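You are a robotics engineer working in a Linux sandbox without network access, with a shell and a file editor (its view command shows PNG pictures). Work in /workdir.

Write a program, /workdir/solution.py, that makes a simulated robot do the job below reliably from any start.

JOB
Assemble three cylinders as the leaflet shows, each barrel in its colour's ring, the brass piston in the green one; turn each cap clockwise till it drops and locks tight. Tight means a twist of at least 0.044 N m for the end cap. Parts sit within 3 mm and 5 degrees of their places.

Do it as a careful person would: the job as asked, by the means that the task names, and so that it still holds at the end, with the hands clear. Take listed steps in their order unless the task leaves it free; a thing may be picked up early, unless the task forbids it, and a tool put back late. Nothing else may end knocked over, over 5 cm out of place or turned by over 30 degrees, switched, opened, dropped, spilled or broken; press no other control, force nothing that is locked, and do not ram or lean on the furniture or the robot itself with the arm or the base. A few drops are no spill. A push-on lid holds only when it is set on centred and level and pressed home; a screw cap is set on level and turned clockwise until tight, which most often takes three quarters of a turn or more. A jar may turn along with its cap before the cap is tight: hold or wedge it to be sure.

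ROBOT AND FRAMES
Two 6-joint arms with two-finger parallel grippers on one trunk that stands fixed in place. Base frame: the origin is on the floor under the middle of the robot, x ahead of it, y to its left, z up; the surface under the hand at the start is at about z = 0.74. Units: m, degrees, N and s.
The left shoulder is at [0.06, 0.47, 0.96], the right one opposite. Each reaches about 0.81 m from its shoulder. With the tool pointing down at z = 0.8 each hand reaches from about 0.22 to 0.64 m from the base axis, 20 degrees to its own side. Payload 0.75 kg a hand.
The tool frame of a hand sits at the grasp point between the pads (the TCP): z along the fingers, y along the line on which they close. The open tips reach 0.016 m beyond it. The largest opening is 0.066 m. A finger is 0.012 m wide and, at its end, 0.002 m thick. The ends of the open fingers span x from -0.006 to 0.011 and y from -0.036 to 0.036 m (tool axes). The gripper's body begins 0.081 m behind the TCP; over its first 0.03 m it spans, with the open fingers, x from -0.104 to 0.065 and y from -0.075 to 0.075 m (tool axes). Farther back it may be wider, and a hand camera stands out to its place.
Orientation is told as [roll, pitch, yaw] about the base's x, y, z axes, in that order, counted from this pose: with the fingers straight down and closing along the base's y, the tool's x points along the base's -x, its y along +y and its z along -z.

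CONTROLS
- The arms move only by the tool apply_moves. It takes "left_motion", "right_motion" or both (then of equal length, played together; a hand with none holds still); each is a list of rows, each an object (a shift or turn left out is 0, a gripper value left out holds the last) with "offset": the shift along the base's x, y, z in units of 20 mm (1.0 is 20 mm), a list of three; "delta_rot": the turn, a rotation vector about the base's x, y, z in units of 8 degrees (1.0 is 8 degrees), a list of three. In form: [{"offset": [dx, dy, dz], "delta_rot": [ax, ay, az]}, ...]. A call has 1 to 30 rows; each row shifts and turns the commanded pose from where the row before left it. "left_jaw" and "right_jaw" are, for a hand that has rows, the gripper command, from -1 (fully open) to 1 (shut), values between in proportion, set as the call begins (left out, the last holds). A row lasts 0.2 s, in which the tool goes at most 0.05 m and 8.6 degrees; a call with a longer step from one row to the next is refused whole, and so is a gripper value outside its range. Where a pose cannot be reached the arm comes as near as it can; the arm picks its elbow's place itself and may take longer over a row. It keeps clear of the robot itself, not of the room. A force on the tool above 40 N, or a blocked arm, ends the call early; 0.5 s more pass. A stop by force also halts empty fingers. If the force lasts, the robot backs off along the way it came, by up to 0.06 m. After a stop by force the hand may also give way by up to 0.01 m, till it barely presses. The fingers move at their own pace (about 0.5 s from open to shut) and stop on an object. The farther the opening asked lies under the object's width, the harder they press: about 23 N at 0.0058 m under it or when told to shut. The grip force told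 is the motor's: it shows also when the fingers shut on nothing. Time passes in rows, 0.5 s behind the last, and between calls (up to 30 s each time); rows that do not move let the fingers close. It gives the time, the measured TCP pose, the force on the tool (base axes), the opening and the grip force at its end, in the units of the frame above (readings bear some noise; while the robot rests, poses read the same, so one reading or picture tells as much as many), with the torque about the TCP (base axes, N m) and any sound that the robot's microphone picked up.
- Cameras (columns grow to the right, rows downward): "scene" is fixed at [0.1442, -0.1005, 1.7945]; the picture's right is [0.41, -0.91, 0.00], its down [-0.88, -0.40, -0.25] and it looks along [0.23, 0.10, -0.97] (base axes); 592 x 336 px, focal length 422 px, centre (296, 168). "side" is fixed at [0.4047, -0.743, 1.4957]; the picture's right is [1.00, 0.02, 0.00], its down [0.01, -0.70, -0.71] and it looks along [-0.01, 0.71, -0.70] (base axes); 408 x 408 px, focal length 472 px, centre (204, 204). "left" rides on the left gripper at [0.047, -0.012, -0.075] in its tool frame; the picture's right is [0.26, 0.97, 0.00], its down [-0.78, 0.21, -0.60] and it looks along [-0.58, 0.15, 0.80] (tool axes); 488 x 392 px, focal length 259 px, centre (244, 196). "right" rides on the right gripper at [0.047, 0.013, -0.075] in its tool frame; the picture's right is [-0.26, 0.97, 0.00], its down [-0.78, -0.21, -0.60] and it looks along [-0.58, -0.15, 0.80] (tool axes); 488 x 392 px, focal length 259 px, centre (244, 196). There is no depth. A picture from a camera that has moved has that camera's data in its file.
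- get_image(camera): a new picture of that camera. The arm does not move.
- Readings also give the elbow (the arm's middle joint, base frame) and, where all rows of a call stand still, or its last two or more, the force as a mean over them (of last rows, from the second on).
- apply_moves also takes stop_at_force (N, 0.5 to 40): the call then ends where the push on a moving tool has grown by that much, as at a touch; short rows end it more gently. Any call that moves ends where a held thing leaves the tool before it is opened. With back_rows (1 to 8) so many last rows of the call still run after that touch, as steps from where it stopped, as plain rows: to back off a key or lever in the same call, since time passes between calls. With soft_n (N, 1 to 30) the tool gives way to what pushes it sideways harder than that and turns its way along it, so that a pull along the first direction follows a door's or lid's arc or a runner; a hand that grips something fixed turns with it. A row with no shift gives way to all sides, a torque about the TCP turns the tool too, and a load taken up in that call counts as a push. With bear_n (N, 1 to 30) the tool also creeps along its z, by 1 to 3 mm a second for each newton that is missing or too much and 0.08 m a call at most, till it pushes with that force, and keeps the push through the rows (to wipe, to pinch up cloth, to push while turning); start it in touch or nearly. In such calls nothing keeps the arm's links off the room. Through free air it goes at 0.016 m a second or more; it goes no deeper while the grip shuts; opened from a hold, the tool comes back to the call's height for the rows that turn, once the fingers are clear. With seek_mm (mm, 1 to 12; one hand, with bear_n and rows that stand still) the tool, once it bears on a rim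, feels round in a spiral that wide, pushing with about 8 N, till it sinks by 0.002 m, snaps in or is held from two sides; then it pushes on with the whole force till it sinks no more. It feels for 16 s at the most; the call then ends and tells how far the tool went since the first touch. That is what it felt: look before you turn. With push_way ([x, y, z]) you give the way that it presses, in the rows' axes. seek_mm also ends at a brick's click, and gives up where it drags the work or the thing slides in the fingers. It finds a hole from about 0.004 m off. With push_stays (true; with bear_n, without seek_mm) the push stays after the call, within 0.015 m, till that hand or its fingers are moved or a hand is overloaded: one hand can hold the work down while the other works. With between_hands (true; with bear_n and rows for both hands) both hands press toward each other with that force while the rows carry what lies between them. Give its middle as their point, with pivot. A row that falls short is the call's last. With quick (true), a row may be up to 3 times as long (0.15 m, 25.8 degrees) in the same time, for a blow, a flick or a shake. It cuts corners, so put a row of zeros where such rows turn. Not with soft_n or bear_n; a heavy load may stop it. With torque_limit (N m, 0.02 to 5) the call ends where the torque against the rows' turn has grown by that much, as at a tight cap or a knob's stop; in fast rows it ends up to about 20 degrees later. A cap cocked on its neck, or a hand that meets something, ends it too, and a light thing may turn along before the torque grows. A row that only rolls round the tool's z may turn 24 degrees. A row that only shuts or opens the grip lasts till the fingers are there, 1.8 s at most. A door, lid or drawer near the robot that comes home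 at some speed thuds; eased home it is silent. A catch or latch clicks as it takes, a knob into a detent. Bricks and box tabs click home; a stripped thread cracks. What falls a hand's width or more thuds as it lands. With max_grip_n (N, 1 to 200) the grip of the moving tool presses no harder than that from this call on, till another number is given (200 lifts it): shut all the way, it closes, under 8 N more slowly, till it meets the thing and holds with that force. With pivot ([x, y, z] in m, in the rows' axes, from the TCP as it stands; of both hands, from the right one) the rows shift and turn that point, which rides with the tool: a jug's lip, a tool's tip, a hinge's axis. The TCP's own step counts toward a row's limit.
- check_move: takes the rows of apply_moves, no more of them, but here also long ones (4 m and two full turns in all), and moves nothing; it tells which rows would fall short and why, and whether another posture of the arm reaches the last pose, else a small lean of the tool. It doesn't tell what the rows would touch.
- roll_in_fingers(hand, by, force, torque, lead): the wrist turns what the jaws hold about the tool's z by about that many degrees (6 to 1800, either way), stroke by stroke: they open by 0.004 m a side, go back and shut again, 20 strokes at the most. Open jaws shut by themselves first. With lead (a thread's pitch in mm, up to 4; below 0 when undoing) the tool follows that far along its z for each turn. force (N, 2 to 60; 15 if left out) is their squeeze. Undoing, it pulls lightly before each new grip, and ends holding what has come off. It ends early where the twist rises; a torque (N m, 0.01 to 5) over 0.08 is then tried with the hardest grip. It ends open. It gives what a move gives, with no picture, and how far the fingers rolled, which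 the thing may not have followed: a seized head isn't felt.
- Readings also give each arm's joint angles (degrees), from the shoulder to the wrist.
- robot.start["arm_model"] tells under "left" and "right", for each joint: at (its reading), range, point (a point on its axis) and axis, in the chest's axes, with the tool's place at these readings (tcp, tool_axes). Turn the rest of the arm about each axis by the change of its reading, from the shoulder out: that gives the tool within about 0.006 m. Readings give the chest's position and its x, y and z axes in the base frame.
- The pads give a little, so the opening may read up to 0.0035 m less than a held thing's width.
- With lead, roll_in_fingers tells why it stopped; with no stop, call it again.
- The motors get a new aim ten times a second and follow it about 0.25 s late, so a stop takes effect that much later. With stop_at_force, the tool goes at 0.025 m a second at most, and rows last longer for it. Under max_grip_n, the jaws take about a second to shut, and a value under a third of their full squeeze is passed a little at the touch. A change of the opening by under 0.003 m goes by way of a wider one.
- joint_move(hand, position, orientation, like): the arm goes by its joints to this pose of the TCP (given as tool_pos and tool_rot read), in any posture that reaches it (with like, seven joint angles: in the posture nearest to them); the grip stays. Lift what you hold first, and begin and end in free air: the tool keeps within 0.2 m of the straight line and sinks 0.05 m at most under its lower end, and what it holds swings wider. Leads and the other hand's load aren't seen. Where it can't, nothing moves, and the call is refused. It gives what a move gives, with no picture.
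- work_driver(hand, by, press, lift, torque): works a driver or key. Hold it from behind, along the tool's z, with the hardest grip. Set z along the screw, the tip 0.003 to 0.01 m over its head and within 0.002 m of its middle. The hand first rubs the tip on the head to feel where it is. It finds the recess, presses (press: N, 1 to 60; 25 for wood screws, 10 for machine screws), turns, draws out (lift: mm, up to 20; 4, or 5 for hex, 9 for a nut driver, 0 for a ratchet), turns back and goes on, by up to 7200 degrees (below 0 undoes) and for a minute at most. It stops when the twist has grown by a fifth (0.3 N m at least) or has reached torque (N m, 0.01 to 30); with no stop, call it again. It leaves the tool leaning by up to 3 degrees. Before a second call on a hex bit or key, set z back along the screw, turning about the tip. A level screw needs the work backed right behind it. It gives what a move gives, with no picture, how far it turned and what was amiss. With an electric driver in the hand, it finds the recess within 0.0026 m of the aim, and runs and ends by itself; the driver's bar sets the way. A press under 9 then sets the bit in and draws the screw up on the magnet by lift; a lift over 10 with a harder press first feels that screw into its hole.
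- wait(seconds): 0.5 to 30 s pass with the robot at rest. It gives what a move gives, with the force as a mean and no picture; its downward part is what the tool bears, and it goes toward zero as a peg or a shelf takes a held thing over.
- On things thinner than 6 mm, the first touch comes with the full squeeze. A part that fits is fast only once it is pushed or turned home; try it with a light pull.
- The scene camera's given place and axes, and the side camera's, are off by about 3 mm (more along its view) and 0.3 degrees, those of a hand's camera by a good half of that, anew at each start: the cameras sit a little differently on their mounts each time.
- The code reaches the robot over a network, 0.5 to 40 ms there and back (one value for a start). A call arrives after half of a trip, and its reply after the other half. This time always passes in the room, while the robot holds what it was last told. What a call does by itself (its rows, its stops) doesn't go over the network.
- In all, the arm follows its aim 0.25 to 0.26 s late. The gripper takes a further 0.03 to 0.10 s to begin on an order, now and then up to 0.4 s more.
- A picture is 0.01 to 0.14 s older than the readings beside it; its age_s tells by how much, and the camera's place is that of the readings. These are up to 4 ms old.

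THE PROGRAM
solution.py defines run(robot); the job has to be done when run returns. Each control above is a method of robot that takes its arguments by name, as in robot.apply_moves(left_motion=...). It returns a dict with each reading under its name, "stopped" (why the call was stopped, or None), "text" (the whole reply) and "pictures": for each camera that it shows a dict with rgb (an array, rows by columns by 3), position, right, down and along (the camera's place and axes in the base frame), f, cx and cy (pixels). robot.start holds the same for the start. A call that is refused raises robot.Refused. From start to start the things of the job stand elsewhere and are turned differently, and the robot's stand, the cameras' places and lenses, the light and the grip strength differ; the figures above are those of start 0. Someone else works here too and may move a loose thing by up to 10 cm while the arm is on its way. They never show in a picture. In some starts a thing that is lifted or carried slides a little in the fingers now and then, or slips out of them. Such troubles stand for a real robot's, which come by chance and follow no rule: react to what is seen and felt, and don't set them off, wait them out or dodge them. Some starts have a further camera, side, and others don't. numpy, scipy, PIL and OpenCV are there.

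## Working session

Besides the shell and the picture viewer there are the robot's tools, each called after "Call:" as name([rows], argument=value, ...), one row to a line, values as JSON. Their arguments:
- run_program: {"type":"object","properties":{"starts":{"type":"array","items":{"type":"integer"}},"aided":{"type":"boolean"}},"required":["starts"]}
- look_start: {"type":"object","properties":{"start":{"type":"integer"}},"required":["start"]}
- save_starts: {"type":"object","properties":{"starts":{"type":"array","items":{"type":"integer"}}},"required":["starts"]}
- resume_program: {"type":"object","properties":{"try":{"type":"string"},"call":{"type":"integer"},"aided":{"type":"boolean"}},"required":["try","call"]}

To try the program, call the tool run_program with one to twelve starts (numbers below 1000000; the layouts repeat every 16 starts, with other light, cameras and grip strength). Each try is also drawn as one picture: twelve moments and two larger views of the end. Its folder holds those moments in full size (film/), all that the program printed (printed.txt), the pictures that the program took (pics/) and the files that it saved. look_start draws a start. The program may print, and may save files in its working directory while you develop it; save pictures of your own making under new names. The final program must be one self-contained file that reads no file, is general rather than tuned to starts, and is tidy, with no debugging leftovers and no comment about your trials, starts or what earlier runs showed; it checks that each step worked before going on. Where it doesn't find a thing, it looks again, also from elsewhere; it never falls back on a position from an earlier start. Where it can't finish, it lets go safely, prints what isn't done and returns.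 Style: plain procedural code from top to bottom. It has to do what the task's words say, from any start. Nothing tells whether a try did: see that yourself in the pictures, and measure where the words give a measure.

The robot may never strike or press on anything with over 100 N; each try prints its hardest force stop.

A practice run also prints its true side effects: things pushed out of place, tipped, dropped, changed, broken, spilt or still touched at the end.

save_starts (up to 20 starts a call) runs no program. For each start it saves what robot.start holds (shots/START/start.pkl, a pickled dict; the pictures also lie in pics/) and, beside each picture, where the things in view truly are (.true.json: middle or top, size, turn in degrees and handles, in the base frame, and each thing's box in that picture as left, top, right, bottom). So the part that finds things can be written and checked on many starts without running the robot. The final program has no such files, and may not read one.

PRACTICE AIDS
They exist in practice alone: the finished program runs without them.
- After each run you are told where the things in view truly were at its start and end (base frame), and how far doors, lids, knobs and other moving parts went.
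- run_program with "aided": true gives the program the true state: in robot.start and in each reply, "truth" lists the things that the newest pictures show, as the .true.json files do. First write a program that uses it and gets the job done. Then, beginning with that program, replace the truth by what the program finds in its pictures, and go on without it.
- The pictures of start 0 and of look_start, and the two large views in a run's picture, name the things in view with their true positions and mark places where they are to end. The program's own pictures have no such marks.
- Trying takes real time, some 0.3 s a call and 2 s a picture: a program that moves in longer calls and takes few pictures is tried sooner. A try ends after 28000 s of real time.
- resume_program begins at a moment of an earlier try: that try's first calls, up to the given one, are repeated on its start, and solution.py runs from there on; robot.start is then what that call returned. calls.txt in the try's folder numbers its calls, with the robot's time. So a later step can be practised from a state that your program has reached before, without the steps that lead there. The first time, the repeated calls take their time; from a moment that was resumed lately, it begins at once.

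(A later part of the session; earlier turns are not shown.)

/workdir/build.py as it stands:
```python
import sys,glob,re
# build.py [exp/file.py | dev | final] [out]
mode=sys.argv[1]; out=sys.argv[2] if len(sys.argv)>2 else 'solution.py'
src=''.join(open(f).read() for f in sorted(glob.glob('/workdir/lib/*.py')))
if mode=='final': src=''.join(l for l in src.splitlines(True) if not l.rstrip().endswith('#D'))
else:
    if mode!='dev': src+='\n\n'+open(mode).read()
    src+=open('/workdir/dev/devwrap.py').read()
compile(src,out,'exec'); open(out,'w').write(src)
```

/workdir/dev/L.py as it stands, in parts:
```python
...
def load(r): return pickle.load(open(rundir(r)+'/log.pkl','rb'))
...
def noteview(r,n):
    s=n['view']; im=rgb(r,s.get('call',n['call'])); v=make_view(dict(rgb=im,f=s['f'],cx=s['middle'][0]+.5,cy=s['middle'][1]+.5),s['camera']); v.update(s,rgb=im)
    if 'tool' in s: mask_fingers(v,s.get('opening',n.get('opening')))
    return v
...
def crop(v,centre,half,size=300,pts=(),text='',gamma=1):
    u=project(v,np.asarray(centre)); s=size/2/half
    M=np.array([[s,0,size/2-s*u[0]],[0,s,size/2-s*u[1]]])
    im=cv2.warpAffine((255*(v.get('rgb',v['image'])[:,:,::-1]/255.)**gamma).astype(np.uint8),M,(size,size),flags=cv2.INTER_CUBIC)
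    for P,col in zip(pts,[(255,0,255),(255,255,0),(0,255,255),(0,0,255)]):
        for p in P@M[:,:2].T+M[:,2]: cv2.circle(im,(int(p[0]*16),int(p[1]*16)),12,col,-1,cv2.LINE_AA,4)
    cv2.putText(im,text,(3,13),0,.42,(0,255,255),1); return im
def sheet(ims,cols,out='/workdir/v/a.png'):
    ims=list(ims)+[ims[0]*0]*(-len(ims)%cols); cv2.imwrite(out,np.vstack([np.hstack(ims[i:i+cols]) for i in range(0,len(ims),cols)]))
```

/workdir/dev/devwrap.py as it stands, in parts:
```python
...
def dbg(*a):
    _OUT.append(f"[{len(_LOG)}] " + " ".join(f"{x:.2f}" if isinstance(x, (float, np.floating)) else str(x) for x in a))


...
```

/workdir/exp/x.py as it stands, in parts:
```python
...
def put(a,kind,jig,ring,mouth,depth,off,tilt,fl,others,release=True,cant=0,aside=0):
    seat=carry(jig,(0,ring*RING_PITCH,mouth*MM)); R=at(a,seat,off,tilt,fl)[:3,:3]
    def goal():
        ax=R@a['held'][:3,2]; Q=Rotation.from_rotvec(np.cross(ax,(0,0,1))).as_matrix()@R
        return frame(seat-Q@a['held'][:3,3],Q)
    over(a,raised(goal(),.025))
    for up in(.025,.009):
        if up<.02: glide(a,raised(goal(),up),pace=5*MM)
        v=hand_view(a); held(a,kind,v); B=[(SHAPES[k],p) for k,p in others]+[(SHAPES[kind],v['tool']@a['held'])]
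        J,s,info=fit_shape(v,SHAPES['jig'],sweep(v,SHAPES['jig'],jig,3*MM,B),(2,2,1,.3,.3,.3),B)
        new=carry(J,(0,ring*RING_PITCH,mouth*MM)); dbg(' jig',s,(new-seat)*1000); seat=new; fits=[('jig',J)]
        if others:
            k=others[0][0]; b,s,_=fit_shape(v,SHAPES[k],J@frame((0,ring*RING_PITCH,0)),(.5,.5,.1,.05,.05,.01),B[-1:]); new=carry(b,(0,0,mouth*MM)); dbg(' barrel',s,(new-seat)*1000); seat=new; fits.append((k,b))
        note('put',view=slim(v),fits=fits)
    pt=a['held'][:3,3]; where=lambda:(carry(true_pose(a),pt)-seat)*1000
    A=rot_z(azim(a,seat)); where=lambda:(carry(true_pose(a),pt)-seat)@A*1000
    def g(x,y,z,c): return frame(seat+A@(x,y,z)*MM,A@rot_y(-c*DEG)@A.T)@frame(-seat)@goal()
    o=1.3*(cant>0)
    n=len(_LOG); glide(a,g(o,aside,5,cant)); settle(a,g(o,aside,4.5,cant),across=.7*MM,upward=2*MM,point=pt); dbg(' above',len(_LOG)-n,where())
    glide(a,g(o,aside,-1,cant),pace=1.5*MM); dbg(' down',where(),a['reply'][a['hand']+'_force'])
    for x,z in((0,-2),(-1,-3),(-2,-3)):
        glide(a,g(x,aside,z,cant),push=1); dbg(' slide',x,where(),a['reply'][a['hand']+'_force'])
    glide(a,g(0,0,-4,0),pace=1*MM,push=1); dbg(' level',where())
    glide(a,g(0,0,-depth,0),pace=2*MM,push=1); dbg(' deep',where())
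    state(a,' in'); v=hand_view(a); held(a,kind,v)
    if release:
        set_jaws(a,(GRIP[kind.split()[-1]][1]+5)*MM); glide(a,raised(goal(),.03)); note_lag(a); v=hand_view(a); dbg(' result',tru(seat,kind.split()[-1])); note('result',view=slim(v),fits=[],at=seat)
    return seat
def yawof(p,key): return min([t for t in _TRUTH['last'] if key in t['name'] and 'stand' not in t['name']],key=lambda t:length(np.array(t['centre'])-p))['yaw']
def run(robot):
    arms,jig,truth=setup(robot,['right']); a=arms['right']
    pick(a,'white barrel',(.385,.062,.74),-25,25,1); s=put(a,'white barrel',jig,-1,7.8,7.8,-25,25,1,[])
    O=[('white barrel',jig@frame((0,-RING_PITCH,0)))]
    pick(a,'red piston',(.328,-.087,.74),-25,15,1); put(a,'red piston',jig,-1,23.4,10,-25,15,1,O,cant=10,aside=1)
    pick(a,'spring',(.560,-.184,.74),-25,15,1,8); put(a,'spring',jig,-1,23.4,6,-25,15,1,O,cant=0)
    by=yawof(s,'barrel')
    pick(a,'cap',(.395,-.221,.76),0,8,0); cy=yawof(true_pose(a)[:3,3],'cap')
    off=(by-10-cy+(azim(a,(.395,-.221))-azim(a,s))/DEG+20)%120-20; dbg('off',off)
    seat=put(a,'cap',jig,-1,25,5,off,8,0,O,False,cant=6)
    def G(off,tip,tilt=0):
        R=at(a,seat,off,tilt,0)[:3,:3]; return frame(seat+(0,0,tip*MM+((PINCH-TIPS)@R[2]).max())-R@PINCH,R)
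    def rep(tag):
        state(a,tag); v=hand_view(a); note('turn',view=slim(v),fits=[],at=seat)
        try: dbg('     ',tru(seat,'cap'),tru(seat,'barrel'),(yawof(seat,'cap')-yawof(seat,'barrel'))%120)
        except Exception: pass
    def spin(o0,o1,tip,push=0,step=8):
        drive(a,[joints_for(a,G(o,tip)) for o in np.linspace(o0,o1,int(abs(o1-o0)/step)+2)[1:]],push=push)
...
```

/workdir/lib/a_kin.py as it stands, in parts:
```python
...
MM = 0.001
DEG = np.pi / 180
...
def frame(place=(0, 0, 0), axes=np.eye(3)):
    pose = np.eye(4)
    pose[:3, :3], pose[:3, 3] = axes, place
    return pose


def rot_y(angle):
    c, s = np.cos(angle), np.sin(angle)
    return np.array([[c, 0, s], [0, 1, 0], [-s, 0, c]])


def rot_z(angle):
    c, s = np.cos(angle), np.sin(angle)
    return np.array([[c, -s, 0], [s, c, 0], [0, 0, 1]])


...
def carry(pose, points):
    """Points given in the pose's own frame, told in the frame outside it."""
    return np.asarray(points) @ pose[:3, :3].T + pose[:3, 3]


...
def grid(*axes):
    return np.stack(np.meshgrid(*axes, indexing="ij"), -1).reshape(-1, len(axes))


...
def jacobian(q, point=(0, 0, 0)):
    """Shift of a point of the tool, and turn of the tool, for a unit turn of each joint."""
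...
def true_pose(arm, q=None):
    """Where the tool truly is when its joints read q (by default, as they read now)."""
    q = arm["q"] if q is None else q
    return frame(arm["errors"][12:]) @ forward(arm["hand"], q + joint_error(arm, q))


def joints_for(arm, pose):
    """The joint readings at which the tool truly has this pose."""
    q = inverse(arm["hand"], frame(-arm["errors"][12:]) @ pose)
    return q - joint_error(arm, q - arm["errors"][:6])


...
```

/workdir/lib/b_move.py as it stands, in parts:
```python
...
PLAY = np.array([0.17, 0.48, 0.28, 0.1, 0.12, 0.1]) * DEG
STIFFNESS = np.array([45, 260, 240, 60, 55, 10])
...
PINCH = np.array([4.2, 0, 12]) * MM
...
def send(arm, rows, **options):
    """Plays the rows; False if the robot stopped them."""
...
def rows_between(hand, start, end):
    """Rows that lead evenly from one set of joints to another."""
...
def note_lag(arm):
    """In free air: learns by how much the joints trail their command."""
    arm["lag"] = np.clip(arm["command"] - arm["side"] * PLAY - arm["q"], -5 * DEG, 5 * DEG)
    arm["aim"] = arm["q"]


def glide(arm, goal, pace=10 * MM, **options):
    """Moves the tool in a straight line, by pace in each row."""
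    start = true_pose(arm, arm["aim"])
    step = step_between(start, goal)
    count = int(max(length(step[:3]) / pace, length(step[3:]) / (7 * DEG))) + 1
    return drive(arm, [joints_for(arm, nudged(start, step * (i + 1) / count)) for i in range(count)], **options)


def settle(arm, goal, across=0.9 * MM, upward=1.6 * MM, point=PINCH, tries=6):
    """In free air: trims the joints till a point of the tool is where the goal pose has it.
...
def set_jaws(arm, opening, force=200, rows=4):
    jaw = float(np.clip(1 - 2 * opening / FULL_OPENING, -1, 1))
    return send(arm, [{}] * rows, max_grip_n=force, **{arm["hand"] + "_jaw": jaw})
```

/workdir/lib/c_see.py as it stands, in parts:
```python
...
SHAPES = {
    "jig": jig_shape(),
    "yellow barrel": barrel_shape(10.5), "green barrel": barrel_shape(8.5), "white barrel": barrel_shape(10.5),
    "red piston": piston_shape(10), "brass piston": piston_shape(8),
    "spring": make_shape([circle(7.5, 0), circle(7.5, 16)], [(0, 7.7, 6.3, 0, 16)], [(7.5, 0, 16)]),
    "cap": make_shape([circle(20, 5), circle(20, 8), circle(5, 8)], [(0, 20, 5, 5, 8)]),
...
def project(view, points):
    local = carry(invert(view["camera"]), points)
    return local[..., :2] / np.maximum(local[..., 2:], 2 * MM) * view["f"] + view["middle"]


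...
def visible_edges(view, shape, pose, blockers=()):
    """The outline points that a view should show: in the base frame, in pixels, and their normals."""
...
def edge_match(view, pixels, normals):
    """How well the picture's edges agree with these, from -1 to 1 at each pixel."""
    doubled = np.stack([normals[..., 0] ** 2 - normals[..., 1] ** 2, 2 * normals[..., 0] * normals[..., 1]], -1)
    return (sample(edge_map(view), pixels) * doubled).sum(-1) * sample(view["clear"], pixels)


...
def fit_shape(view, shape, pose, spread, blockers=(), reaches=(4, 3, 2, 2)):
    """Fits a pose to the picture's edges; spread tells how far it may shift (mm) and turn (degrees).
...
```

View /workdir/v/a.png

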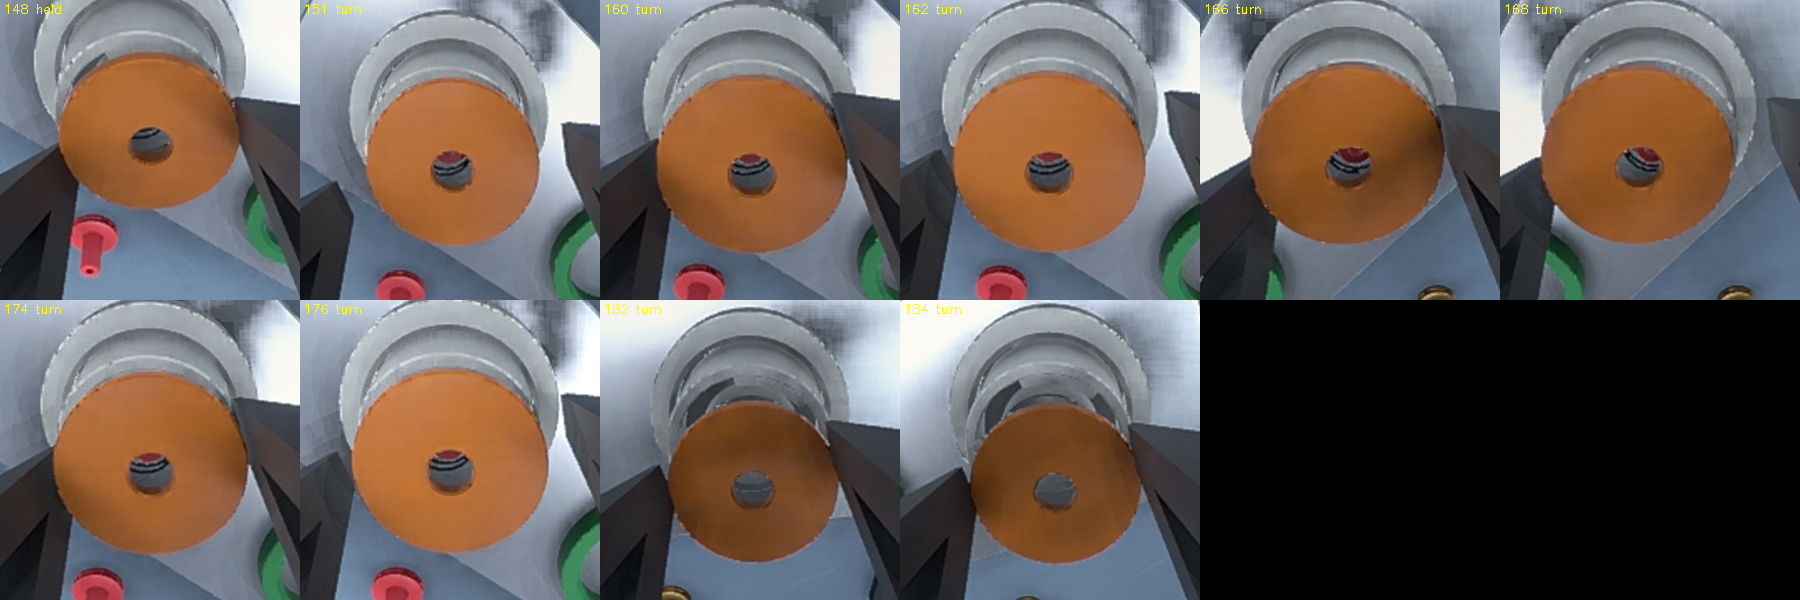

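```bash
cd /workdir && python3 - <<'EOF'
s=open('exp/x.py').read()
s=s[:s.index('#PART2')]
s=s.replace("    glide(a,g(o,aside,-1,cant),pace=1.5*MM)","    if kind=='cap': return seat,g,where,A\n    glide(a,g(o,aside,-1,cant),pace=1.5*MM)").replace("seat=put(a,'cap'","seat,g,where,A=put(a,'cap'")
s=s.replace("def run(robot):",'''def drive2(arm, path, rest=2, push=0.0, **options):
    rows = []
    for q in path:
        arm["side"] = np.clip(arm["side"] + (q - arm["aim"]) / (0.02 * DEG), -1, 1)
        if push: arm["side"][1]=np.sign(push)
        command = q + arm["lag"] + arm["side"] * PLAY - push * jacobian(q, PINCH)[2] / STIFFNESS
        rows += rows_between(arm["hand"], arm["command"], command)
        arm["aim"], arm["command"] = q, command
    return send(arm, rows + [{}] * rest, **options)
def creep(a,shift,push=0,n=2):
    w=np.array([1,1,1,.02,.02,.02]); S=jacobian(a['aim'],PINCH)*np.array([1,1,0,1,1,1])*w[:,None]
    d=np.linalg.lstsq(S,np.r_[shift,0,0,0],rcond=None)[0]
    drive2(a,[a['aim']+d*(i+1)/n for i in range(n)],push=push,rest=1)
def run(robot):''')
s+='''#PART2
    F=lambda:a['reply']['right_force']
    for i in range(3): creep(a,(0,0,-1.7*MM),.01); dbg('down',where(),F())
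    for p in (1,2,3,4): creep(a,(0,0,0),p); dbg('push',p,where(),F())
    rep('contact')
    for i in range(9):
        creep(a,A@(-.7*MM,0,0),4); dbg('slide',where(),F()); rep('s')
        if where()[2]<-2: break
    P=true_pose(a); c=carry(P,a['held'][:3,3]); a['aim']=a['q']
    drive2(a,[joints_for(a,frame(c,A@rot_y(t*DEG)@A.T)@frame(-c)@P) for t in (1,2,3,4,5,6)],push=5); dbg('level',where(),F()); rep('level')
    def turn(deg,push):
        P=true_pose(a,a['aim']); c=carry(P,a['held'][:3,3])
        drive2(a,[joints_for(a,frame(c)@frame(axes=rot_z(-t*DEG))@frame(-c)@P) for t in np.linspace(0,deg,4)[1:]],push=push)
    for push in (5,5,5,2,2,2,2,2,2,2,2,2):
        turn(10,push); rep('turn %d'%push)
REPLAY=('011_start0',141)
'''
open('exp/x.py','w').write(s)
EOF
python3 build.py exp/x.py
```

```text
(no output)
```

Call:
resume_program(try="011_start0", call=141, aided=true)

```text
start 0: the program ran to its end; ended at 215 s after 52 calls; force stops 0; side effects: w cap yellow is still touched; picture: runs/014_start0/film.png
truly, at the start (base frame, m): wide-bore barrel middle [0.414, 0.263, 0.752], turned 66.0 degrees; large piston middle [0.331, -0.089, 0.751], turned -131.0 degrees; coil spring middle [0.522, -0.215, 0.748], turned 28.0 degrees; narrow-bore barrel middle [0.373, 0.155, 0.752], turned 6.0 degrees; small piston middle [0.389, -0.115, 0.751], turned -68.0 degrees; coil spring middle [0.65, -0.359, 0.748], turned 99.0 degrees; wide-bore barrel middle [0.388, 0.06, 0.752], turned 67.0 degrees; large piston middle [0.544, -0.128, 0.751], turned 85.0 degrees; coil spring middle [0.563, -0.186, 0.748], turned -47.0 degrees; end cap middle [0.398, -0.223, 0.764], turned -102.0 degrees; end cap middle [0.386, -0.28, 0.764], turned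 -67.0 degrees; end cap middle [0.374, -0.337, 0.764], turned -32.0 degrees; red tape gun middle [0.459, 0.419, 0.769], turned 10.0 degrees; cap stand middle [0.386, -0.28, 0.752], turned -102.0 degrees
truly, at the end (base frame, m): wide-bore barrel middle [0.414, 0.263, 0.752], turned 66.0 degrees; large piston middle [0.469, -0.16, 0.768], turned 179.0 degrees; coil spring middle [0.522, -0.215, 0.748], turned 28.0 degrees; narrow-bore barrel middle [0.373, 0.155, 0.752], turned 6.0 degrees; small piston middle [0.389, -0.115, 0.751], turned -68.0 degrees; coil spring middle [0.65, -0.359, 0.748], turned 99.0 degrees; wide-bore barrel middle [0.469, -0.16, 0.767], turned 12.0 degrees; large piston middle [0.544, -0.128, 0.751], turned 85.0 degrees; coil spring middle [0.468, -0.161, 0.77], turned -76.0 degrees; end cap middle [0.468, -0.16, 0.784], turned 156.0 degrees; end cap middle [0.385, -0.28, 0.764], turned -66.0 degrees; end cap middle [0.374, -0.337, 0.764], turned -31.0 degrees; cap stand middle [0.385, -0.28, 0.752], turned -101.0 degrees; small parts tray middle [0.52, -0.325, 0.744], turned -90.0 degrees; leaflet middle [0.735, -0.088, 0.873], turned -92.0 degrees; red tape gun middle [0.459, 0.419, 0.769], turned 10.0 degrees
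truly, parts that move: brown carton back bottom flap turns from 90 (shut) to 0 (open) degrees: 0 at the start, 0 to 0 on the way, 0 at the end; brown carton right wall turns from 90 (shut) to 0 (open) degrees: 2 at the start, 2 to 2 on the way, 2 at the end; brown carton back wall turns from 90 (shut) to 0 (open) degrees: 178 at the start, 178 to 178 on the way, 178 at the end
calls 193 real 35 cpu 2
```

```bash
cd /workdir && awk -F'[][]' '$2>=141' runs/014_start0/dbg.txt | grep -v '] s pinch' | cut -c1-200
```

```text
[141]  above 4 [ 1.78 -0.27  4.95]
[142] down [3.24 0.3  5.48] [-0.4, -0.4, -0.1]
[143] down [3.04 0.43 5.08] [-0.8, -0.7, 1.0]
[144] down [3.11 0.5  3.48] [-0.8, 0.1, 2.2]
[145] push 1 [3.75 0.56 2.4 ] [1.3, 0.4, 1.4]
[146] push 2 [1.61 0.06 0.26] [0.6, -0.9, 1.2]
[147] push 3 [1.49 0.6  0.06] [0.8, 0.5, 2.7]
[148] push 4 [ 0.79  0.43 -0.25] [-0.2, -0.9, 3.9]
[148] contact pinch [ 464.06 -158.9   790.04] F [-0.2, -0.9, 3.9] T [0.1, -0.11, 0.04] w 38.70 22.90 []
[149]       cap [0.47, -0.159, 0.782] yaw -84.0 tilt 5 barrel [0.469, -0.16, 0.767] yaw 45.0 tilt 0 111.00
[150] slide [ 0.79  0.43 -0.25] [0.9, 1.0, 3.3]
[151]       cap [0.47, -0.159, 0.782] yaw -84.0 tilt 5 barrel [0.469, -0.16, 0.767] yaw 44.0 tilt 0 112.00
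[152] slide [ 0.8   0.44 -0.26] [1.1, 1.4, 3.3]
[153]       cap [0.47, -0.159, 0.782] yaw -84.0 tilt 5 barrel [0.469, -0.16, 0.766] yaw 44.0 tilt 0 112.00
[154] slide [0.21 0.58 0.32] [0.9, 0.4, 2.6]
[155]       cap [0.469, -0.159, 0.783] yaw -84.0 tilt 7 barrel [0.469, -0.161, 0.767] yaw 44.0 tilt 2 112.00
[156] slide [0.19 0.59 0.33] [0.7, 0.8, 2.8]
[157]       cap [0.469, -0.159, 0.783] yaw -84.0 tilt 7 barrel [0.469, -0.161, 0.767] yaw 44.0 tilt 2 112.00
[158] slide [0.05 0.58 0.23] [2.8, 2.5, 3.1]
[159]       cap [0.469, -0.159, 0.783] yaw -84.0 tilt 7 barrel [0.469, -0.161, 0.767] yaw 44.0 tilt 2 112.00
[160] slide [-0.39  0.62  0.42] [2.7, 2.0, 2.6]
[161]       cap [0.469, -0.16, 0.783] yaw -84.0 tilt 8 barrel [0.469, -0.161, 0.767] yaw 44.0 tilt 2 112.00
[162] slide [-0.78  0.43  0.6 ] [3.2, 2.9, 4.5]
[163]       cap [0.468, -0.16, 0.783] yaw -84.0 tilt 8 barrel [0.469, -0.161, 0.767] yaw 44.0 tilt 3 112.00
[164] slide [-0.99  0.18  0.69] [1.9, 2.9, 3.4]
[165]       cap [0.469, -0.16, 0.783] yaw -84.0 tilt 9 barrel [0.469, -0.161, 0.768] yaw 44.0 tilt 3 112.00
[166] slide [-0.97  0.02  0.79] [5.4, 3.2, 3.4]
[167]       cap [0.469, -0.16, 0.783] yaw -84.0 tilt 9 barrel [0.469, -0.161, 0.768] yaw 44.0 tilt 3 112.00
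[168] level [-0.84  0.15  0.6 ] [-1.7, -1.0, 2.9]
[168] level pinch [ 463.87 -159.38  791.02] F [-1.7, -1.0, 2.9] T [0.05, -0.11, -0.01] w 38.60 22.90 []
[169]       cap [0.469, -0.16, 0.783] yaw -84.0 tilt 7 barrel [0.469, -0.161, 0.767] yaw 44.0 tilt 2 112.00
[170] turn 5 pinch [ 464.99 -159.46  789.9 ] F [2.7, 1.8, 2.8] T [-0.03, 0.0, 0.05] w 38.60 22.90 []
[171]       cap [0.47, -0.16, 0.782] yaw -95.0 tilt 7 barrel [0.47, -0.161, 0.766] yaw 39.0 tilt 0 106.00
[172] turn 5 pinch [ 464.81 -159.88  790.14] F [1.5, 1.1, 4.3] T [0.01, -0.05, 0.04] w 38.60 22.80 []
[173]       cap [0.47, -0.161, 0.782] yaw -104.0 tilt 6 barrel [0.47, -0.161, 0.767] yaw 32.0 tilt 0 104.00
[174] turn 5 pinch [ 464.49 -159.84  790.48] F [0.5, -0.7, 2.0] T [0.01, -0.11, 0.05] w 38.60 23.00 []
[175]       cap [0.47, -0.161, 0.783] yaw -114.0 tilt 6 barrel [0.469, -0.161, 0.767] yaw 24.0 tilt 1 102.00
[176] turn 2 pinch [ 464.05 -159.64  791.29] F [-0.6, -1.4, 0.7] T [-0.02, 0.01, 0.04] w 38.60 23.00 []
[177]       cap [0.47, -0.161, 0.784] yaw -125.0 tilt 7 barrel [0.469, -0.16, 0.767] yaw 18.0 tilt 3 97.00
[178] turn 2 pinch [ 463.37 -159.71  791.82] F [-3.2, -3.0, 1.1] T [0.03, -0.02, 0.03] w 38.60 23.10 []
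[179]       cap [0.469, -0.161, 0.784] yaw -135.0 tilt 6 barrel [0.469, -0.16, 0.768] yaw 17.0 tilt 4 88.00
[180] turn 2 pinch [ 464.25 -159.76  791.55] F [-0.7, -1.9, 0.4] T [-0.07, 0.05, 0.03] w 38.60 22.80 []
[181]       cap [0.47, -0.161, 0.784] yaw -144.0 tilt 6 barrel [0.469, -0.16, 0.767] yaw 17.0 tilt 2 79.00
[182] turn 2 pinch [ 463.98 -160.25  790.88] F [-2.5, -2.9, 0.0] T [0.01, 0.01, 0.05] w 38.60 23.10 []
[183]       cap [0.469, -0.162, 0.783] yaw -154.0 tilt 6 barrel [0.469, -0.16, 0.767] yaw 16.0 tilt 2 70.00
[184] turn 2 pinch [ 463.25 -159.93  791.26] F [-4.1, -3.5, 0.7] T [0.05, -0.02, 0.0] w 38.60 23.20 []
[185]       cap [0.469, -0.162, 0.784] yaw -164.0 tilt 7 barrel [0.469, -0.16, 0.767] yaw 16.0 tilt 3 60.00
[186] turn 2 pinch [ 463.28 -158.86  790.78] F [-4.0, -3.1, 0.8] T [0.03, -0.06, 0.02] w 38.60 22.40 []
[187]       cap [0.468, -0.161, 0.783] yaw -175.0 tilt 7 barrel [0.469, -0.16, 0.767] yaw 15.0 tilt 1 50.00
[188] turn 2 pinch [ 462.75 -157.33  791.42] F [-4.1, -3.2, 0.1] T [0.01, -0.06, 0.01] w 38.60 23.20 []
[189]       cap [0.468, -0.159, 0.784] yaw 176.0 tilt 6 barrel [0.469, -0.16, 0.767] yaw 15.0 tilt 1 41.00
[190] turn 2 pinch [ 462.05 -157.14  790.87] F [-3.0, -2.4, 0.7] T [0.02, -0.03, 0.05] w 38.60 22.70 []
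[191]       cap [0.467, -0.159, 0.783] yaw 166.0 tilt 6 barrel [0.469, -0.16, 0.768] yaw 15.0 tilt 4 31.00
[192] turn 2 pinch [ 462.85 -157.09  791.19] F [-3.0, -2.5, 0.6] T [0.01, -0.01, 0.09] w 38.60 23.10 []
[193]       cap [0.468, -0.16, 0.784] yaw 156.0 tilt 6 barrel [0.469, -0.16, 0.767] yaw 12.0 tilt 2 24.00
```

```bash
cd /workdir && ls runs/010_start0/pics | tr '\n' ' '; ls runs/009_start0/pics | grep -c left;  grep -n "cap" runs/010_start0/dbg.txt | cut -c1-200 | head -30; sed -n '/^def run(robot)/,/^# ====/p' runs/010_start0/solution.py | head -50
```

```text
000_left.json 000_left.png 000_right.json 000_right.png 000_scene.json 000_scene.png 000_side.json 000_side.png 006_scene.json 006_scene.png 007_side.json 007_side.png 009_left.json 009_left.png 010_left.json 010_left.png 013_left.json 013_left.png 015_left.json 015_left.png 018_left.json 018_left.png 020_left.json 020_left.png 025_right.json 025_right.png 026_right.json 026_right.png 029_right.json 029_right.png 031_right.json 031_right.png 034_right.json 034_right.png 036_right.json 036_right.png 048_right.json 048_right.png 050_right.json 050_right.png 052_right.json 052_right.png 054_right.json 054_right.png 057_right.json 057_right.png 059_right.json 059_right.png 105_right.json 105_right.png 107_right.json 107_right.png 112_right.json 112_right.png 117_left.json 117_left.png 119_left.json 119_left.png 121_left.json 121_left.png 125_left.json 125_left.png 126_left.json 126_left.png 2
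25:[86] pick cap 0.88 [-2.  -1.2  1.9]
26:[88] pick cap 0.89 [-0.14  0.02 -0.04]
29:[92]  held 0.73 [ 0.02 -0.16  0.3  -0.1   0.12  0.02] lean 0.50 cap [0.395, -0.225, 0.796] yaw -102.0 tilt 0
30:[94] cap at [0.3  0.05 0.97] [  50.68   28.14  111.03  131.31   60.59 -153.08]
def run(robot):
    arms,jig,truth=setup(robot); a=arms['right']; b=arms['left']
    # stiffness: press the closed fingers on the mat
    set_jaws(a,0); g=at(a,(.30,-.18,.7462),-60,30,0); over(a,raised(g,.02)); settle(a,raised(g,.02)); glide(a,g,pace=.002)
    for f in(0,1,2,3,4,5):
        drive(a,[a['aim']],push=f); state(a,'push %g'%f); v=hand_view(a)
    c0=a['command']
    for j,amp in((0,1.5),(3,3),(4,2),(5,5),(2,1)):
        for s in(.5,1,0,-.5,-1,0):
            c=c0+np.eye(6)[j]*amp*s*DEG; r=rows_between('right',a['command'],c); a['command']=c; send(a,r+[{}]*3)
    drive(a,[a['aim']]*3,push=[3,1,0])
    pick(a,'cap',(.395,-.221,.76),0,10,0)
    glide(a,raised(true_pose(a),.12),pace=.03)
    R=grip_axes(90*DEG,90*DEG,0); swing(a,frame((.30,0.03,.97),R)); C=true_pose(a)@a['held']; dbg('cap at',C[:3,3],a['q']/DEG)
    for yaw,el,d in((-90,15,.16),(-90,15,.125),(-90,45,.125),(-90,75,.13),(-60,30,.125)):
        look=rot_z(yaw*DEG)@np.array([np.cos(el*DEG),0,-np.sin(el*DEG)])
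        R=grip_axes(yaw*DEG,(90-el-40)*DEG,0); g=frame(C[:3,3]-d*look-R@b['mount'][:3,3],R); dbg(joints_for(b,g)/DEG)
        if el>70:
            R=grip_axes(-90*DEG,35*DEG,0); look=rot_z(-90*DEG)@np.array([1,0,-.26]); swing(b,frame(C[:3,3]-.15*look-R@b['mount'][:3,3],R))
            swing(a,frame((.30,0.03,.97),grip_axes(90*DEG,40*DEG,0))); C=true_pose(a)@a['held']
        elif in_range(joints_for(b,g)) and yaw==-90: swing(b,g)
        v=hand_view(b); note('under',view=slim(v),fits=[],at=C[:3,3],C=C)


# ================================================================ development only
def run(robot):
    t = _time.time()
    try:
        _run(_Proxy(robot))
    except Exception:
        dbg(_tb.format_exc()); print(_tb.format_exc()[-600:])
    finally:
        _pk.dump(dict(start=robot.start, log=_LOG, notes=_NOTES), open("log.pkl", "wb"))
        open("dbg.txt", "w").write("\n".join(_OUT) + "\n")
        print("calls", len(_LOG), "real", round(_time.time() - t), "cpu", round(_time.process_time()))
```

```bash
cd /workdir && rm -f v/a.png; cd dev && python3 - <<'EOF'
from L import *
r='010_start0'; ims=[]
for n in load(r)['notes']:
    if n['tag']=='under':
        v=noteview(r,n); im=v['rgb'].astype(int); m=(im[...,0]>1.5*im[...,2])&(im[...,0]>1.3*im[...,1])&(im[...,0]>50)
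        ims.append(crop(v,n['at'],65,600,gamma=.6))
sheet([ims[1],ims[2],ims[3]],3)
EOF
```

```text
(no output)
```

View /workdir/v/a.png

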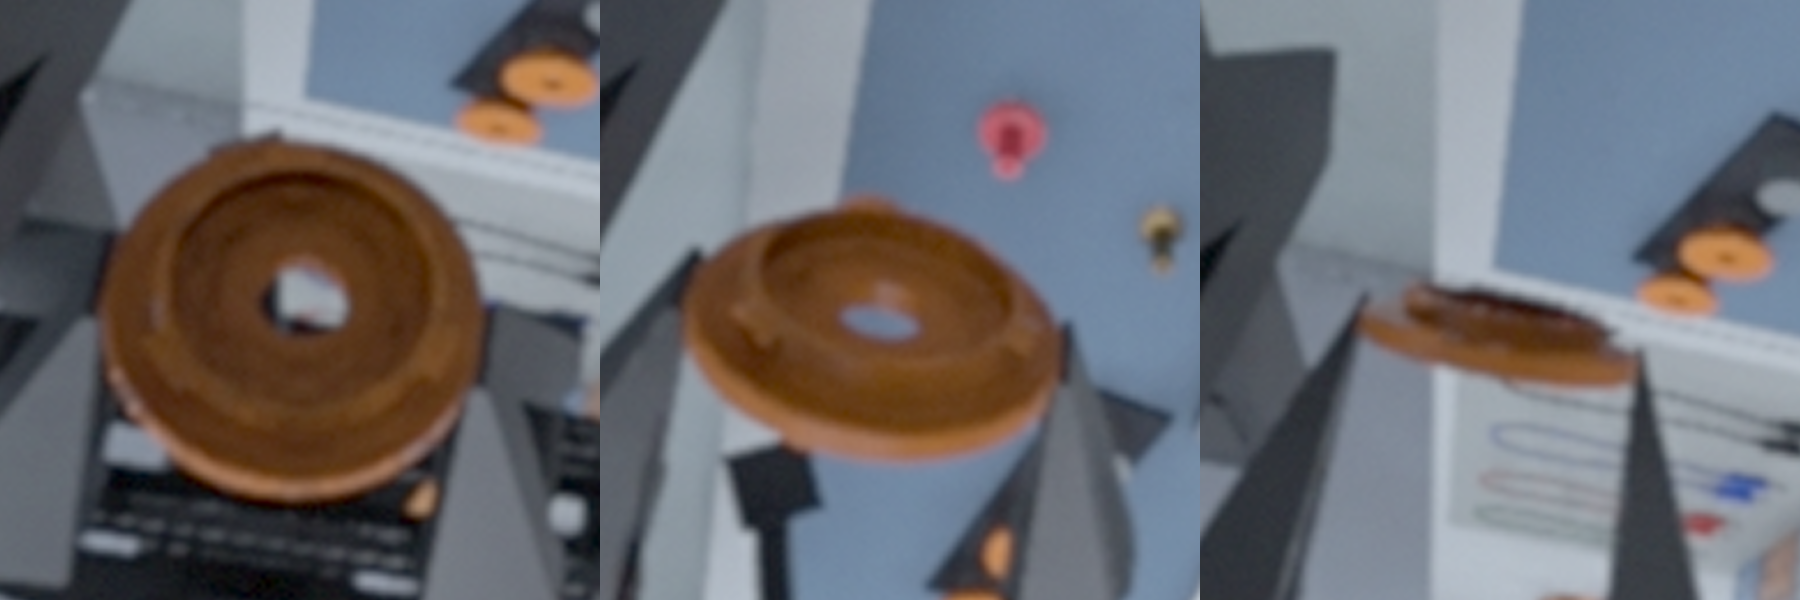

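```bash
cd /workdir && rm -f v/a.png; cd dev && python3 - <<'EOF'
from L import *
r='010_start0'; ims=[]
N=[n for n in load(r)['notes'] if n['tag']=='under']
for n in N[1:3]:
    v=noteview(r,n); C=n['C']; S=SHAPES['cap']
    pts,px,nr=visible_edges(v,S,C); R=v['camera'][:3,:3]
    sh=grid(np.arange(-20,20,.5),np.arange(-20,20,.5),[-6,-3,0,3,6])*MM@R.T
    sc=edge_match(v,project(v,pts+sh[:,None]),nr).sum(1); C=frame(sh[sc.argmax()])@C
    C,s,_=fit_shape(v,S,C,(3,3,3,1,1,1)); print(s)
    an=np.array([18,138,258])*DEG
    P=lambda an,r=17:project(v,carry(C,np.c_[r*np.cos(an),r*np.sin(an),0*an]*MM))
    al=np.arange(0,360,10)*DEG
    ims.append(crop(v,C[:3,3],55,700,[P(an),P(an+60*DEG),np.vstack([P(al,13),P(al,15)])],gamma=.6))
sheet(ims,2)
EOF
```

```text
0.6274509803921569
0.7524752475247525
```

View /workdir/v/a.png

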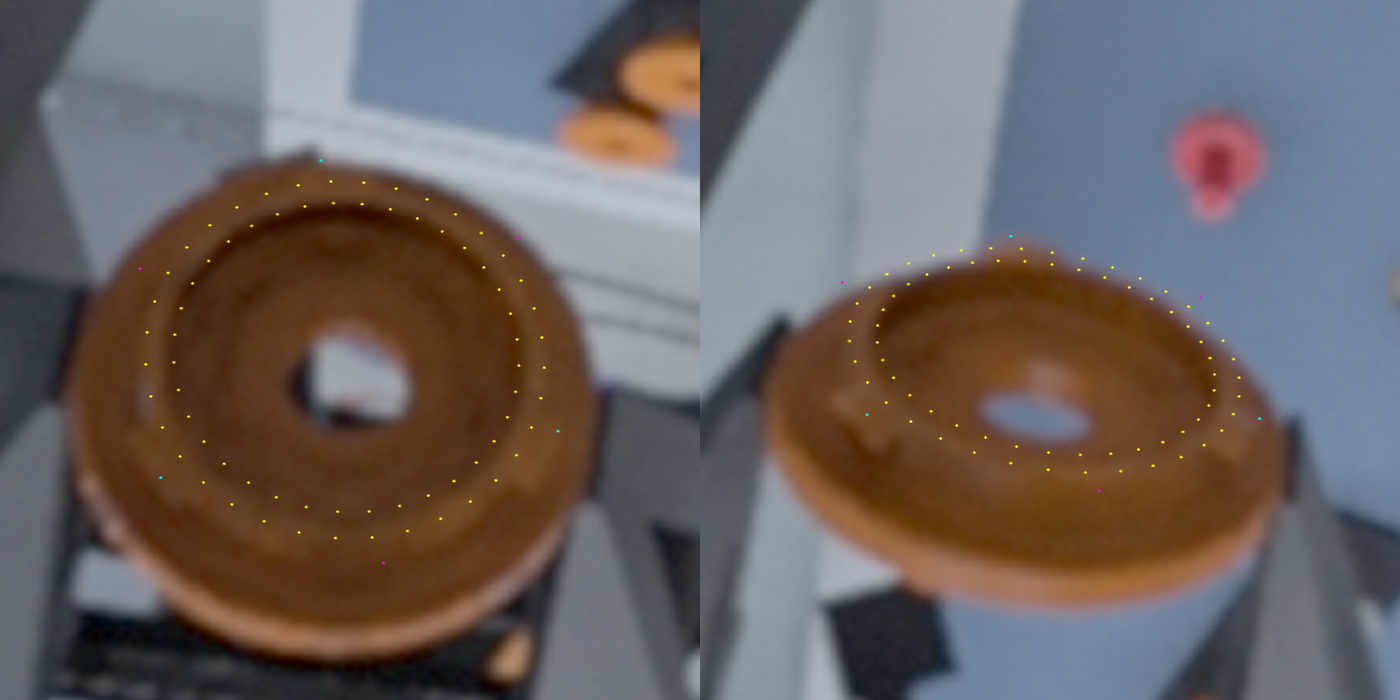

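```bash
cd /workdir && sed -i "s/off=(by-10-cy/off=(by+50-cy/; s/REPLAY=.*/REPLAY=('011_start0',131)/" exp/x.py && python3 build.py exp/x.py
```

```text
(no output)
```

Call:
resume_program(try="011_start0", call=131, aided=true)

```text
start 0: the program ran to its end; ended at 215 s after 61 calls; force stops 0; side effects: w cap yellow is still touched; picture: runs/015_start0/film.png
truly, at the start (base frame, m): wide-bore barrel middle [0.414, 0.263, 0.752], turned 66.0 degrees; large piston middle [0.331, -0.089, 0.751], turned -131.0 degrees; coil spring middle [0.522, -0.215, 0.748], turned 28.0 degrees; narrow-bore barrel middle [0.373, 0.155, 0.752], turned 6.0 degrees; small piston middle [0.389, -0.115, 0.751], turned -68.0 degrees; coil spring middle [0.65, -0.359, 0.748], turned 99.0 degrees; wide-bore barrel middle [0.388, 0.06, 0.752], turned 67.0 degrees; large piston middle [0.544, -0.128, 0.751], turned 85.0 degrees; coil spring middle [0.563, -0.186, 0.748], turned -47.0 degrees; end cap middle [0.398, -0.223, 0.764], turned -102.0 degrees; end cap middle [0.386, -0.28, 0.764], turned -67.0 degrees; end cap middle [0.374, -0.337, 0.764], turned -32.0 degrees; red tape gun middle [0.459, 0.419, 0.769], turned 10.0 degrees; cap stand middle [0.386, -0.28, 0.752], turned -102.0 degrees
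truly, at the end (base frame, m): wide-bore barrel middle [0.414, 0.263, 0.752], turned 66.0 degrees; large piston middle [0.468, -0.16, 0.771], turned 138.0 degrees; coil spring middle [0.522, -0.215, 0.748], turned 28.0 degrees; narrow-bore barrel middle [0.373, 0.155, 0.752], turned 6.0 degrees; small piston middle [0.389, -0.115, 0.751], turned -68.0 degrees; coil spring middle [0.65, -0.359, 0.748], turned 99.0 degrees; wide-bore barrel middle [0.468, -0.161, 0.77], turned -29.0 degrees; large piston middle [0.544, -0.128, 0.751], turned 85.0 degrees; coil spring middle [0.467, -0.159, 0.773], turned -116.0 degrees; end cap middle [0.467, -0.16, 0.782], turned -145.0 degrees; end cap middle [0.385, -0.28, 0.764], turned -66.0 degrees; end cap middle [0.374, -0.337, 0.764], turned -31.0 degrees; cap stand middle [0.385, -0.28, 0.752], turned -101.0 degrees; small parts tray middle [0.52, -0.325, 0.744], turned -90.0 degrees; leaflet middle [0.735, -0.088, 0.873], turned -92.0 degrees; red tape gun middle [0.459, 0.419, 0.769], turned 10.0 degrees
truly, parts that move: brown carton back bottom flap turns from 90 (shut) to 0 (open) degrees: 0 at the start, 0 to 0 on the way, 0 at the end; brown carton right wall turns from 90 (shut) to 0 (open) degrees: 2 at the start, 2 to 2 on the way, 2 at the end; brown carton back wall turns from 90 (shut) to 0 (open) degrees: 178 at the start, 178 to 178 on the way, 178 at the end
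calls 192 real 40 cpu 3
```

```bash
cd /workdir && awk -F'[][]' '$2>=131' runs/015_start0/dbg.txt | grep -v '] s pinch' | cut -c1-200
```

```text
[131]  held 0.73 [-0.27 -0.14  0.71  0.01 -0.37 -0.  ] lean 0.65 cap [0.398, -0.223, 0.797] yaw -102.0 tilt 0
[131] off 77.15
[135]  held 0.71 [-0.05 -0.07 -0.02  0.08 -0.19 -0.01] lean 0.25 cap [0.472, -0.16, 0.809] yaw -24.0 tilt 1
[135]  jig 0.92 [-0.43  0.77  0.18]
[135]  barrel 0.68 [-0.32  0.16  0.02]
[137]  held 0.81 [-0.1  -0.11  0.15 -0.06 -0.43  0.01] lean 0.55 cap [0.47, -0.16, 0.791] yaw -24.0 tilt 1
[137]  jig 0.91 [ 0.51 -0.2   0.42]
[137]  barrel 0.68 [-0.54  0.05  0.02]
[140]  above 3 [1.3  0.16 3.79]
[141] down [1.55 0.8  3.7 ] [-0.9, -0.5, 0.5]
[142] down [1.79 0.9  3.61] [-0.7, -0.1, 1.0]
[143] down [1.83 1.11 2.61] [-0.5, -0.2, 0.5]
[144] push 1 [0.79 1.22 1.39] [-2.1, -1.6, 2.4]
[145] push 2 [1.05 1.15 1.2 ] [-2.5, -1.3, 3.1]
[146] push 3 [1.24 1.02 0.71] [-1.2, -0.7, 3.2]
[147] push 4 [ 0.91  0.72 -0.59] [1.8, 0.8, 3.9]
[147] contact pinch [ 464.57 -158.48  789.8 ] F [1.8, 0.8, 3.9] T [0.01, 0.09, 0.02] w 38.80 22.50 []
[148]       cap [0.469, -0.159, 0.782] yaw -24.0 tilt 6 barrel [0.469, -0.16, 0.766] yaw 47.0 tilt 0 49.00
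[149] slide [-1.25  0.25 -1.74] [1.8, -0.4, 1.8]
[150]       cap [0.468, -0.161, 0.781] yaw -24.0 tilt 5 barrel [0.469, -0.16, 0.768] yaw 47.0 tilt 5 49.00
[151] slide [-1.62 -0.38 -1.57] [-0.1, -0.1, 2.2]
[152]       cap [0.468, -0.161, 0.781] yaw -24.0 tilt 5 barrel [0.469, -0.161, 0.768] yaw 46.0 tilt 5 50.00
[153] slide [-1.7  -0.46 -1.57] [2.2, 0.5, 1.1]
[154]       cap [0.468, -0.161, 0.781] yaw -24.0 tilt 5 barrel [0.469, -0.161, 0.768] yaw 46.0 tilt 5 50.00
[155] slide [-1.7  -0.46 -1.57] [2.8, 1.9, 2.3]
[156]       cap [0.468, -0.161, 0.781] yaw -24.0 tilt 5 barrel [0.469, -0.161, 0.768] yaw 46.0 tilt 5 50.00
[157] slide [-1.94 -0.58 -1.28] [1.9, 1.3, -0.1]
[158]       cap [0.468, -0.161, 0.781] yaw -24.0 tilt 5 barrel [0.469, -0.161, 0.768] yaw 46.0 tilt 5 50.00
[159] slide [-1.87 -0.64 -1.28] [2.3, 1.4, 0.0]
[160]       cap [0.468, -0.161, 0.781] yaw -24.0 tilt 5 barrel [0.469, -0.161, 0.768] yaw 46.0 tilt 5 50.00
[161] slide [-1.88 -0.63 -1.29] [4.0, 3.2, 1.0]
[162]       cap [0.468, -0.162, 0.781] yaw -24.0 tilt 5 barrel [0.469, -0.161, 0.768] yaw 46.0 tilt 5 50.00
[163] slide [-1.95 -0.71 -1.28] [6.5, 5.0, 1.2]
[164]       cap [0.468, -0.162, 0.781] yaw -24.0 tilt 5 barrel [0.469, -0.161, 0.768] yaw 46.0 tilt 5 50.00
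[165] slide [-2.14 -0.83 -0.9 ] [4.6, 2.7, -0.7]
[166]       cap [0.468, -0.162, 0.782] yaw -24.0 tilt 5 barrel [0.469, -0.161, 0.769] yaw 46.0 tilt 5 50.00
[167] level [-0.9  -2.11 -1.17] [-0.9, 0.1, 0.3]
[167] level pinch [ 465.75 -161.03  789.33] F [-0.9, 0.1, 0.3] T [0.18, -0.21, 0.0] w 38.70 23.10 []
[168]       cap [0.47, -0.162, 0.781] yaw -24.0 tilt 3 barrel [0.47, -0.161, 0.768] yaw 45.0 tilt 3 51.00
[169] turn 5 pinch [ 465.31 -159.94  787.27] F [6.8, 4.2, 4.8] T [0.0, -0.18, 0.05] w 38.70 22.90 []
[170]       cap [0.47, -0.161, 0.779] yaw -34.0 tilt 1 barrel [0.47, -0.161, 0.767] yaw 44.0 tilt 1 42.00
[171] turn 5 pinch [ 465.27 -160.02  787.3 ] F [5.7, 5.0, 3.2] T [0.01, -0.1, 0.05] w 38.70 22.80 []
[172]       cap [0.47, -0.161, 0.779] yaw -44.0 tilt 1 barrel [0.47, -0.161, 0.767] yaw 44.0 tilt 1 32.00
[173] turn 5 pinch [ 465.24 -160.13  787.23] F [4.8, 2.6, 5.0] T [-0.02, -0.1, 0.04] w 38.70 23.00 []
[174]       cap [0.47, -0.161, 0.779] yaw -54.0 tilt 1 barrel [0.47, -0.161, 0.767] yaw 44.0 tilt 1 22.00
[175] turn 2 pinch [ 464.78 -160.25  787.35] F [7.1, 4.7, 1.0] T [0.02, -0.08, 0.11] w 38.70 22.90 []
[176]       cap [0.47, -0.161, 0.779] yaw -64.0 tilt 1 barrel [0.47, -0.161, 0.767] yaw 44.0 tilt 1 12.00
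[177] turn 2 pinch [ 464.93 -160.53  787.25] F [5.4, 3.9, 2.0] T [-0.02, 0.0, 0.08] w 38.70 23.20 []
[178]       cap [0.47, -0.161, 0.779] yaw -74.0 tilt 1 barrel [0.47, -0.161, 0.767] yaw 37.0 tilt 1 9.00
[179] turn 2 pinch [ 464.56 -160.37  787.22] F [5.4, 3.7, 3.2] T [-0.04, 0.0, 0.08] w 38.70 23.00 []
[180]       cap [0.47, -0.161, 0.779] yaw -84.0 tilt 1 barrel [0.47, -0.161, 0.767] yaw 28.0 tilt 1 8.00
[181] turn 2 pinch [ 464.72 -160.52  787.21] F [6.0, 3.4, 2.1] T [-0.03, -0.02, 0.01] w 38.70 23.60 []
[182]       cap [0.47, -0.161, 0.779] yaw -94.0 tilt 1 barrel [0.47, -0.161, 0.767] yaw 21.0 tilt 1 5.00
[183] turn 2 pinch [ 464.33 -160.14  787.06] F [3.7, 2.4, 1.2] T [0.03, -0.2, 0.01] w 38.70 22.80 []
[184]       cap [0.47, -0.161, 0.779] yaw -104.0 tilt 1 barrel [0.47, -0.161, 0.767] yaw 12.0 tilt 1 4.00
[185] turn 2 pinch [ 464.37 -160.17  787.11] F [5.5, 3.8, 1.0] T [0.06, -0.03, 0.08] w 38.70 22.90 []
[186]       cap [0.47, -0.161, 0.779] yaw -114.0 tilt 1 barrel [0.47, -0.161, 0.767] yaw 2.0 tilt 1 4.00
[187] turn 2 pinch [ 463.09 -160.08  787.85] F [0.2, -0.3, -0.8] T [0.11, -0.11, 0.01] w 38.70 22.50 []
[188]       cap [0.468, -0.161, 0.78] yaw -124.0 tilt 3 barrel [0.469, -0.161, 0.768] yaw -8.0 tilt 4 4.00
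[189] turn 2 pinch [ 462.27 -159.66  788.75] F [0.5, -0.1, 0.0] T [0.09, -0.06, 0.05] w 38.70 23.30 []
[190]       cap [0.468, -0.161, 0.781] yaw -134.0 tilt 6 barrel [0.469, -0.161, 0.769] yaw -18.0 tilt 6 4.00
[191] turn 2 pinch [ 461.15 -159.37  789.97] F [-2.2, -0.8, -0.8] T [0.13, -0.12, 0.01] w 38.70 22.80 []
[192]       cap [0.467, -0.16, 0.782] yaw -145.0 tilt 7 barrel [0.468, -0.161, 0.77] yaw -29.0 tilt 7 4.00
```

```bash
cd /workdir && python3 - <<'EOF'
s=open('exp/x.py').read()
s=s[:s.index('    for push in (5,5,5,2')]
s+='''    for push in (5,5,5,2):
        turn(10,push); rep('turn %d'%push)
#PART3
    turn(0,0); set_jaws(a,.052); note_lag(a); o=off-40; glide(a,G(o,22)); set_jaws(a,.026); spin(o,160,22); o=160; settle(a,G(o,12)); glide(a,G(o,4),pace=2*MM); rep('touch')
    for push in (3,6,9,12,15,18,21,24,27,30):
        T=[];E=[];Fz=[]
        for i in range(6):
            drive2(a,[joints_for(a,G(o-t,4)) for t in (1.6,3.3,5)],push=push,rest=5); o-=5
            T.append(a['reply']['right_torque'][2]); E.append((a['command']-a['q'])[5]/DEG); Fz.append(F()[2])
        rep('turn %d'%push); dbg('   Fz',np.mean(Fz),'T',np.array(T),'E',np.array(E))
    glide(a,G(o,40)); rep('end')
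REPLAY=('015_start0',176)
'''
open('exp/x.py','w').write(s)
EOF
python3 build.py exp/x.py
```

```text
(no output)
```

Call:
resume_program(try="015_start0", call=176, aided=true)

```text
start 0: the program ran to its end; ended at 203 s after 0 calls; force stops 0; side effects: w cap yellow is still touched; picture: runs/016_start0/film.png
truly, at the start (base frame, m): wide-bore barrel middle [0.414, 0.263, 0.752], turned 66.0 degrees; large piston middle [0.331, -0.089, 0.751], turned -131.0 degrees; coil spring middle [0.522, -0.215, 0.748], turned 28.0 degrees; narrow-bore barrel middle [0.373, 0.155, 0.752], turned 6.0 degrees; small piston middle [0.389, -0.115, 0.751], turned -68.0 degrees; coil spring middle [0.65, -0.359, 0.748], turned 99.0 degrees; wide-bore barrel middle [0.388, 0.06, 0.752], turned 67.0 degrees; large piston middle [0.544, -0.128, 0.751], turned 85.0 degrees; coil spring middle [0.563, -0.186, 0.748], turned -47.0 degrees; end cap middle [0.398, -0.223, 0.764], turned -102.0 degrees; end cap middle [0.386, -0.28, 0.764], turned -67.0 degrees; end cap middle [0.374, -0.337, 0.764], turned -32.0 degrees; red tape gun middle [0.459, 0.419, 0.769], turned 10.0 degrees; cap stand middle [0.386, -0.28, 0.752], turned -102.0 degrees
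truly, at the end (base frame, m): wide-bore barrel middle [0.414, 0.263, 0.752], turned 66.0 degrees; large piston middle [0.469, -0.161, 0.768], turned -150.0 degrees; coil spring middle [0.522, -0.215, 0.748], turned 28.0 degrees; narrow-bore barrel middle [0.373, 0.155, 0.752], turned 6.0 degrees; small piston middle [0.389, -0.115, 0.751], turned -68.0 degrees; coil spring middle [0.65, -0.359, 0.748], turned 99.0 degrees; wide-bore barrel middle [0.47, -0.161, 0.767], turned 44.0 degrees; large piston middle [0.544, -0.128, 0.751], turned 85.0 degrees; coil spring middle [0.468, -0.161, 0.77], turned -44.0 degrees; end cap middle [0.47, -0.161, 0.779], turned -64.0 degrees; end cap middle [0.385, -0.28, 0.764], turned -66.0 degrees; end cap middle [0.374, -0.337, 0.764], turned -31.0 degrees; cap stand middle [0.385, -0.28, 0.752], turned -101.0 degrees; small parts tray middle [0.52, -0.325, 0.744], turned -90.0 degrees; leaflet middle [0.735, -0.088, 0.873], turned -92.0 degrees; red tape gun middle [0.459, 0.419, 0.769], turned 10.0 degrees
truly, parts that move: brown carton right bottom flap turns from 90 (shut) to 0 (open) degrees: -0 at the start, -0 to -0 on the way, -0 at the end
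last):
  File "solution.py", line 822, in run
    _run(_Proxy(robot))
    ~~~~^^^^^^^^^^^^^^^
  File "solution.py", line 719, in run
    arms,jig,truth=setup(robot,['right']); a=arms['right']
                   ~~~~~^^^^^^^^^^^^^^^^^
  File "solution.py", line 627, in setup
    arms={h:new_arm(robot,h) for h in HANDS}
            ~~~~~~~^^^^^^^^^
  File "solution.py", line 150, in new_arm
    arm["mount"] = invert(forward(hand, arm["q"])) @ camera_pose(robot.start["pictures"][hand])
                                                                 ~~~~~~~~~~~~~~~~~~~~~~~^^^^^^
KeyError: 'left'

calls 0 real 0 cpu 1
```

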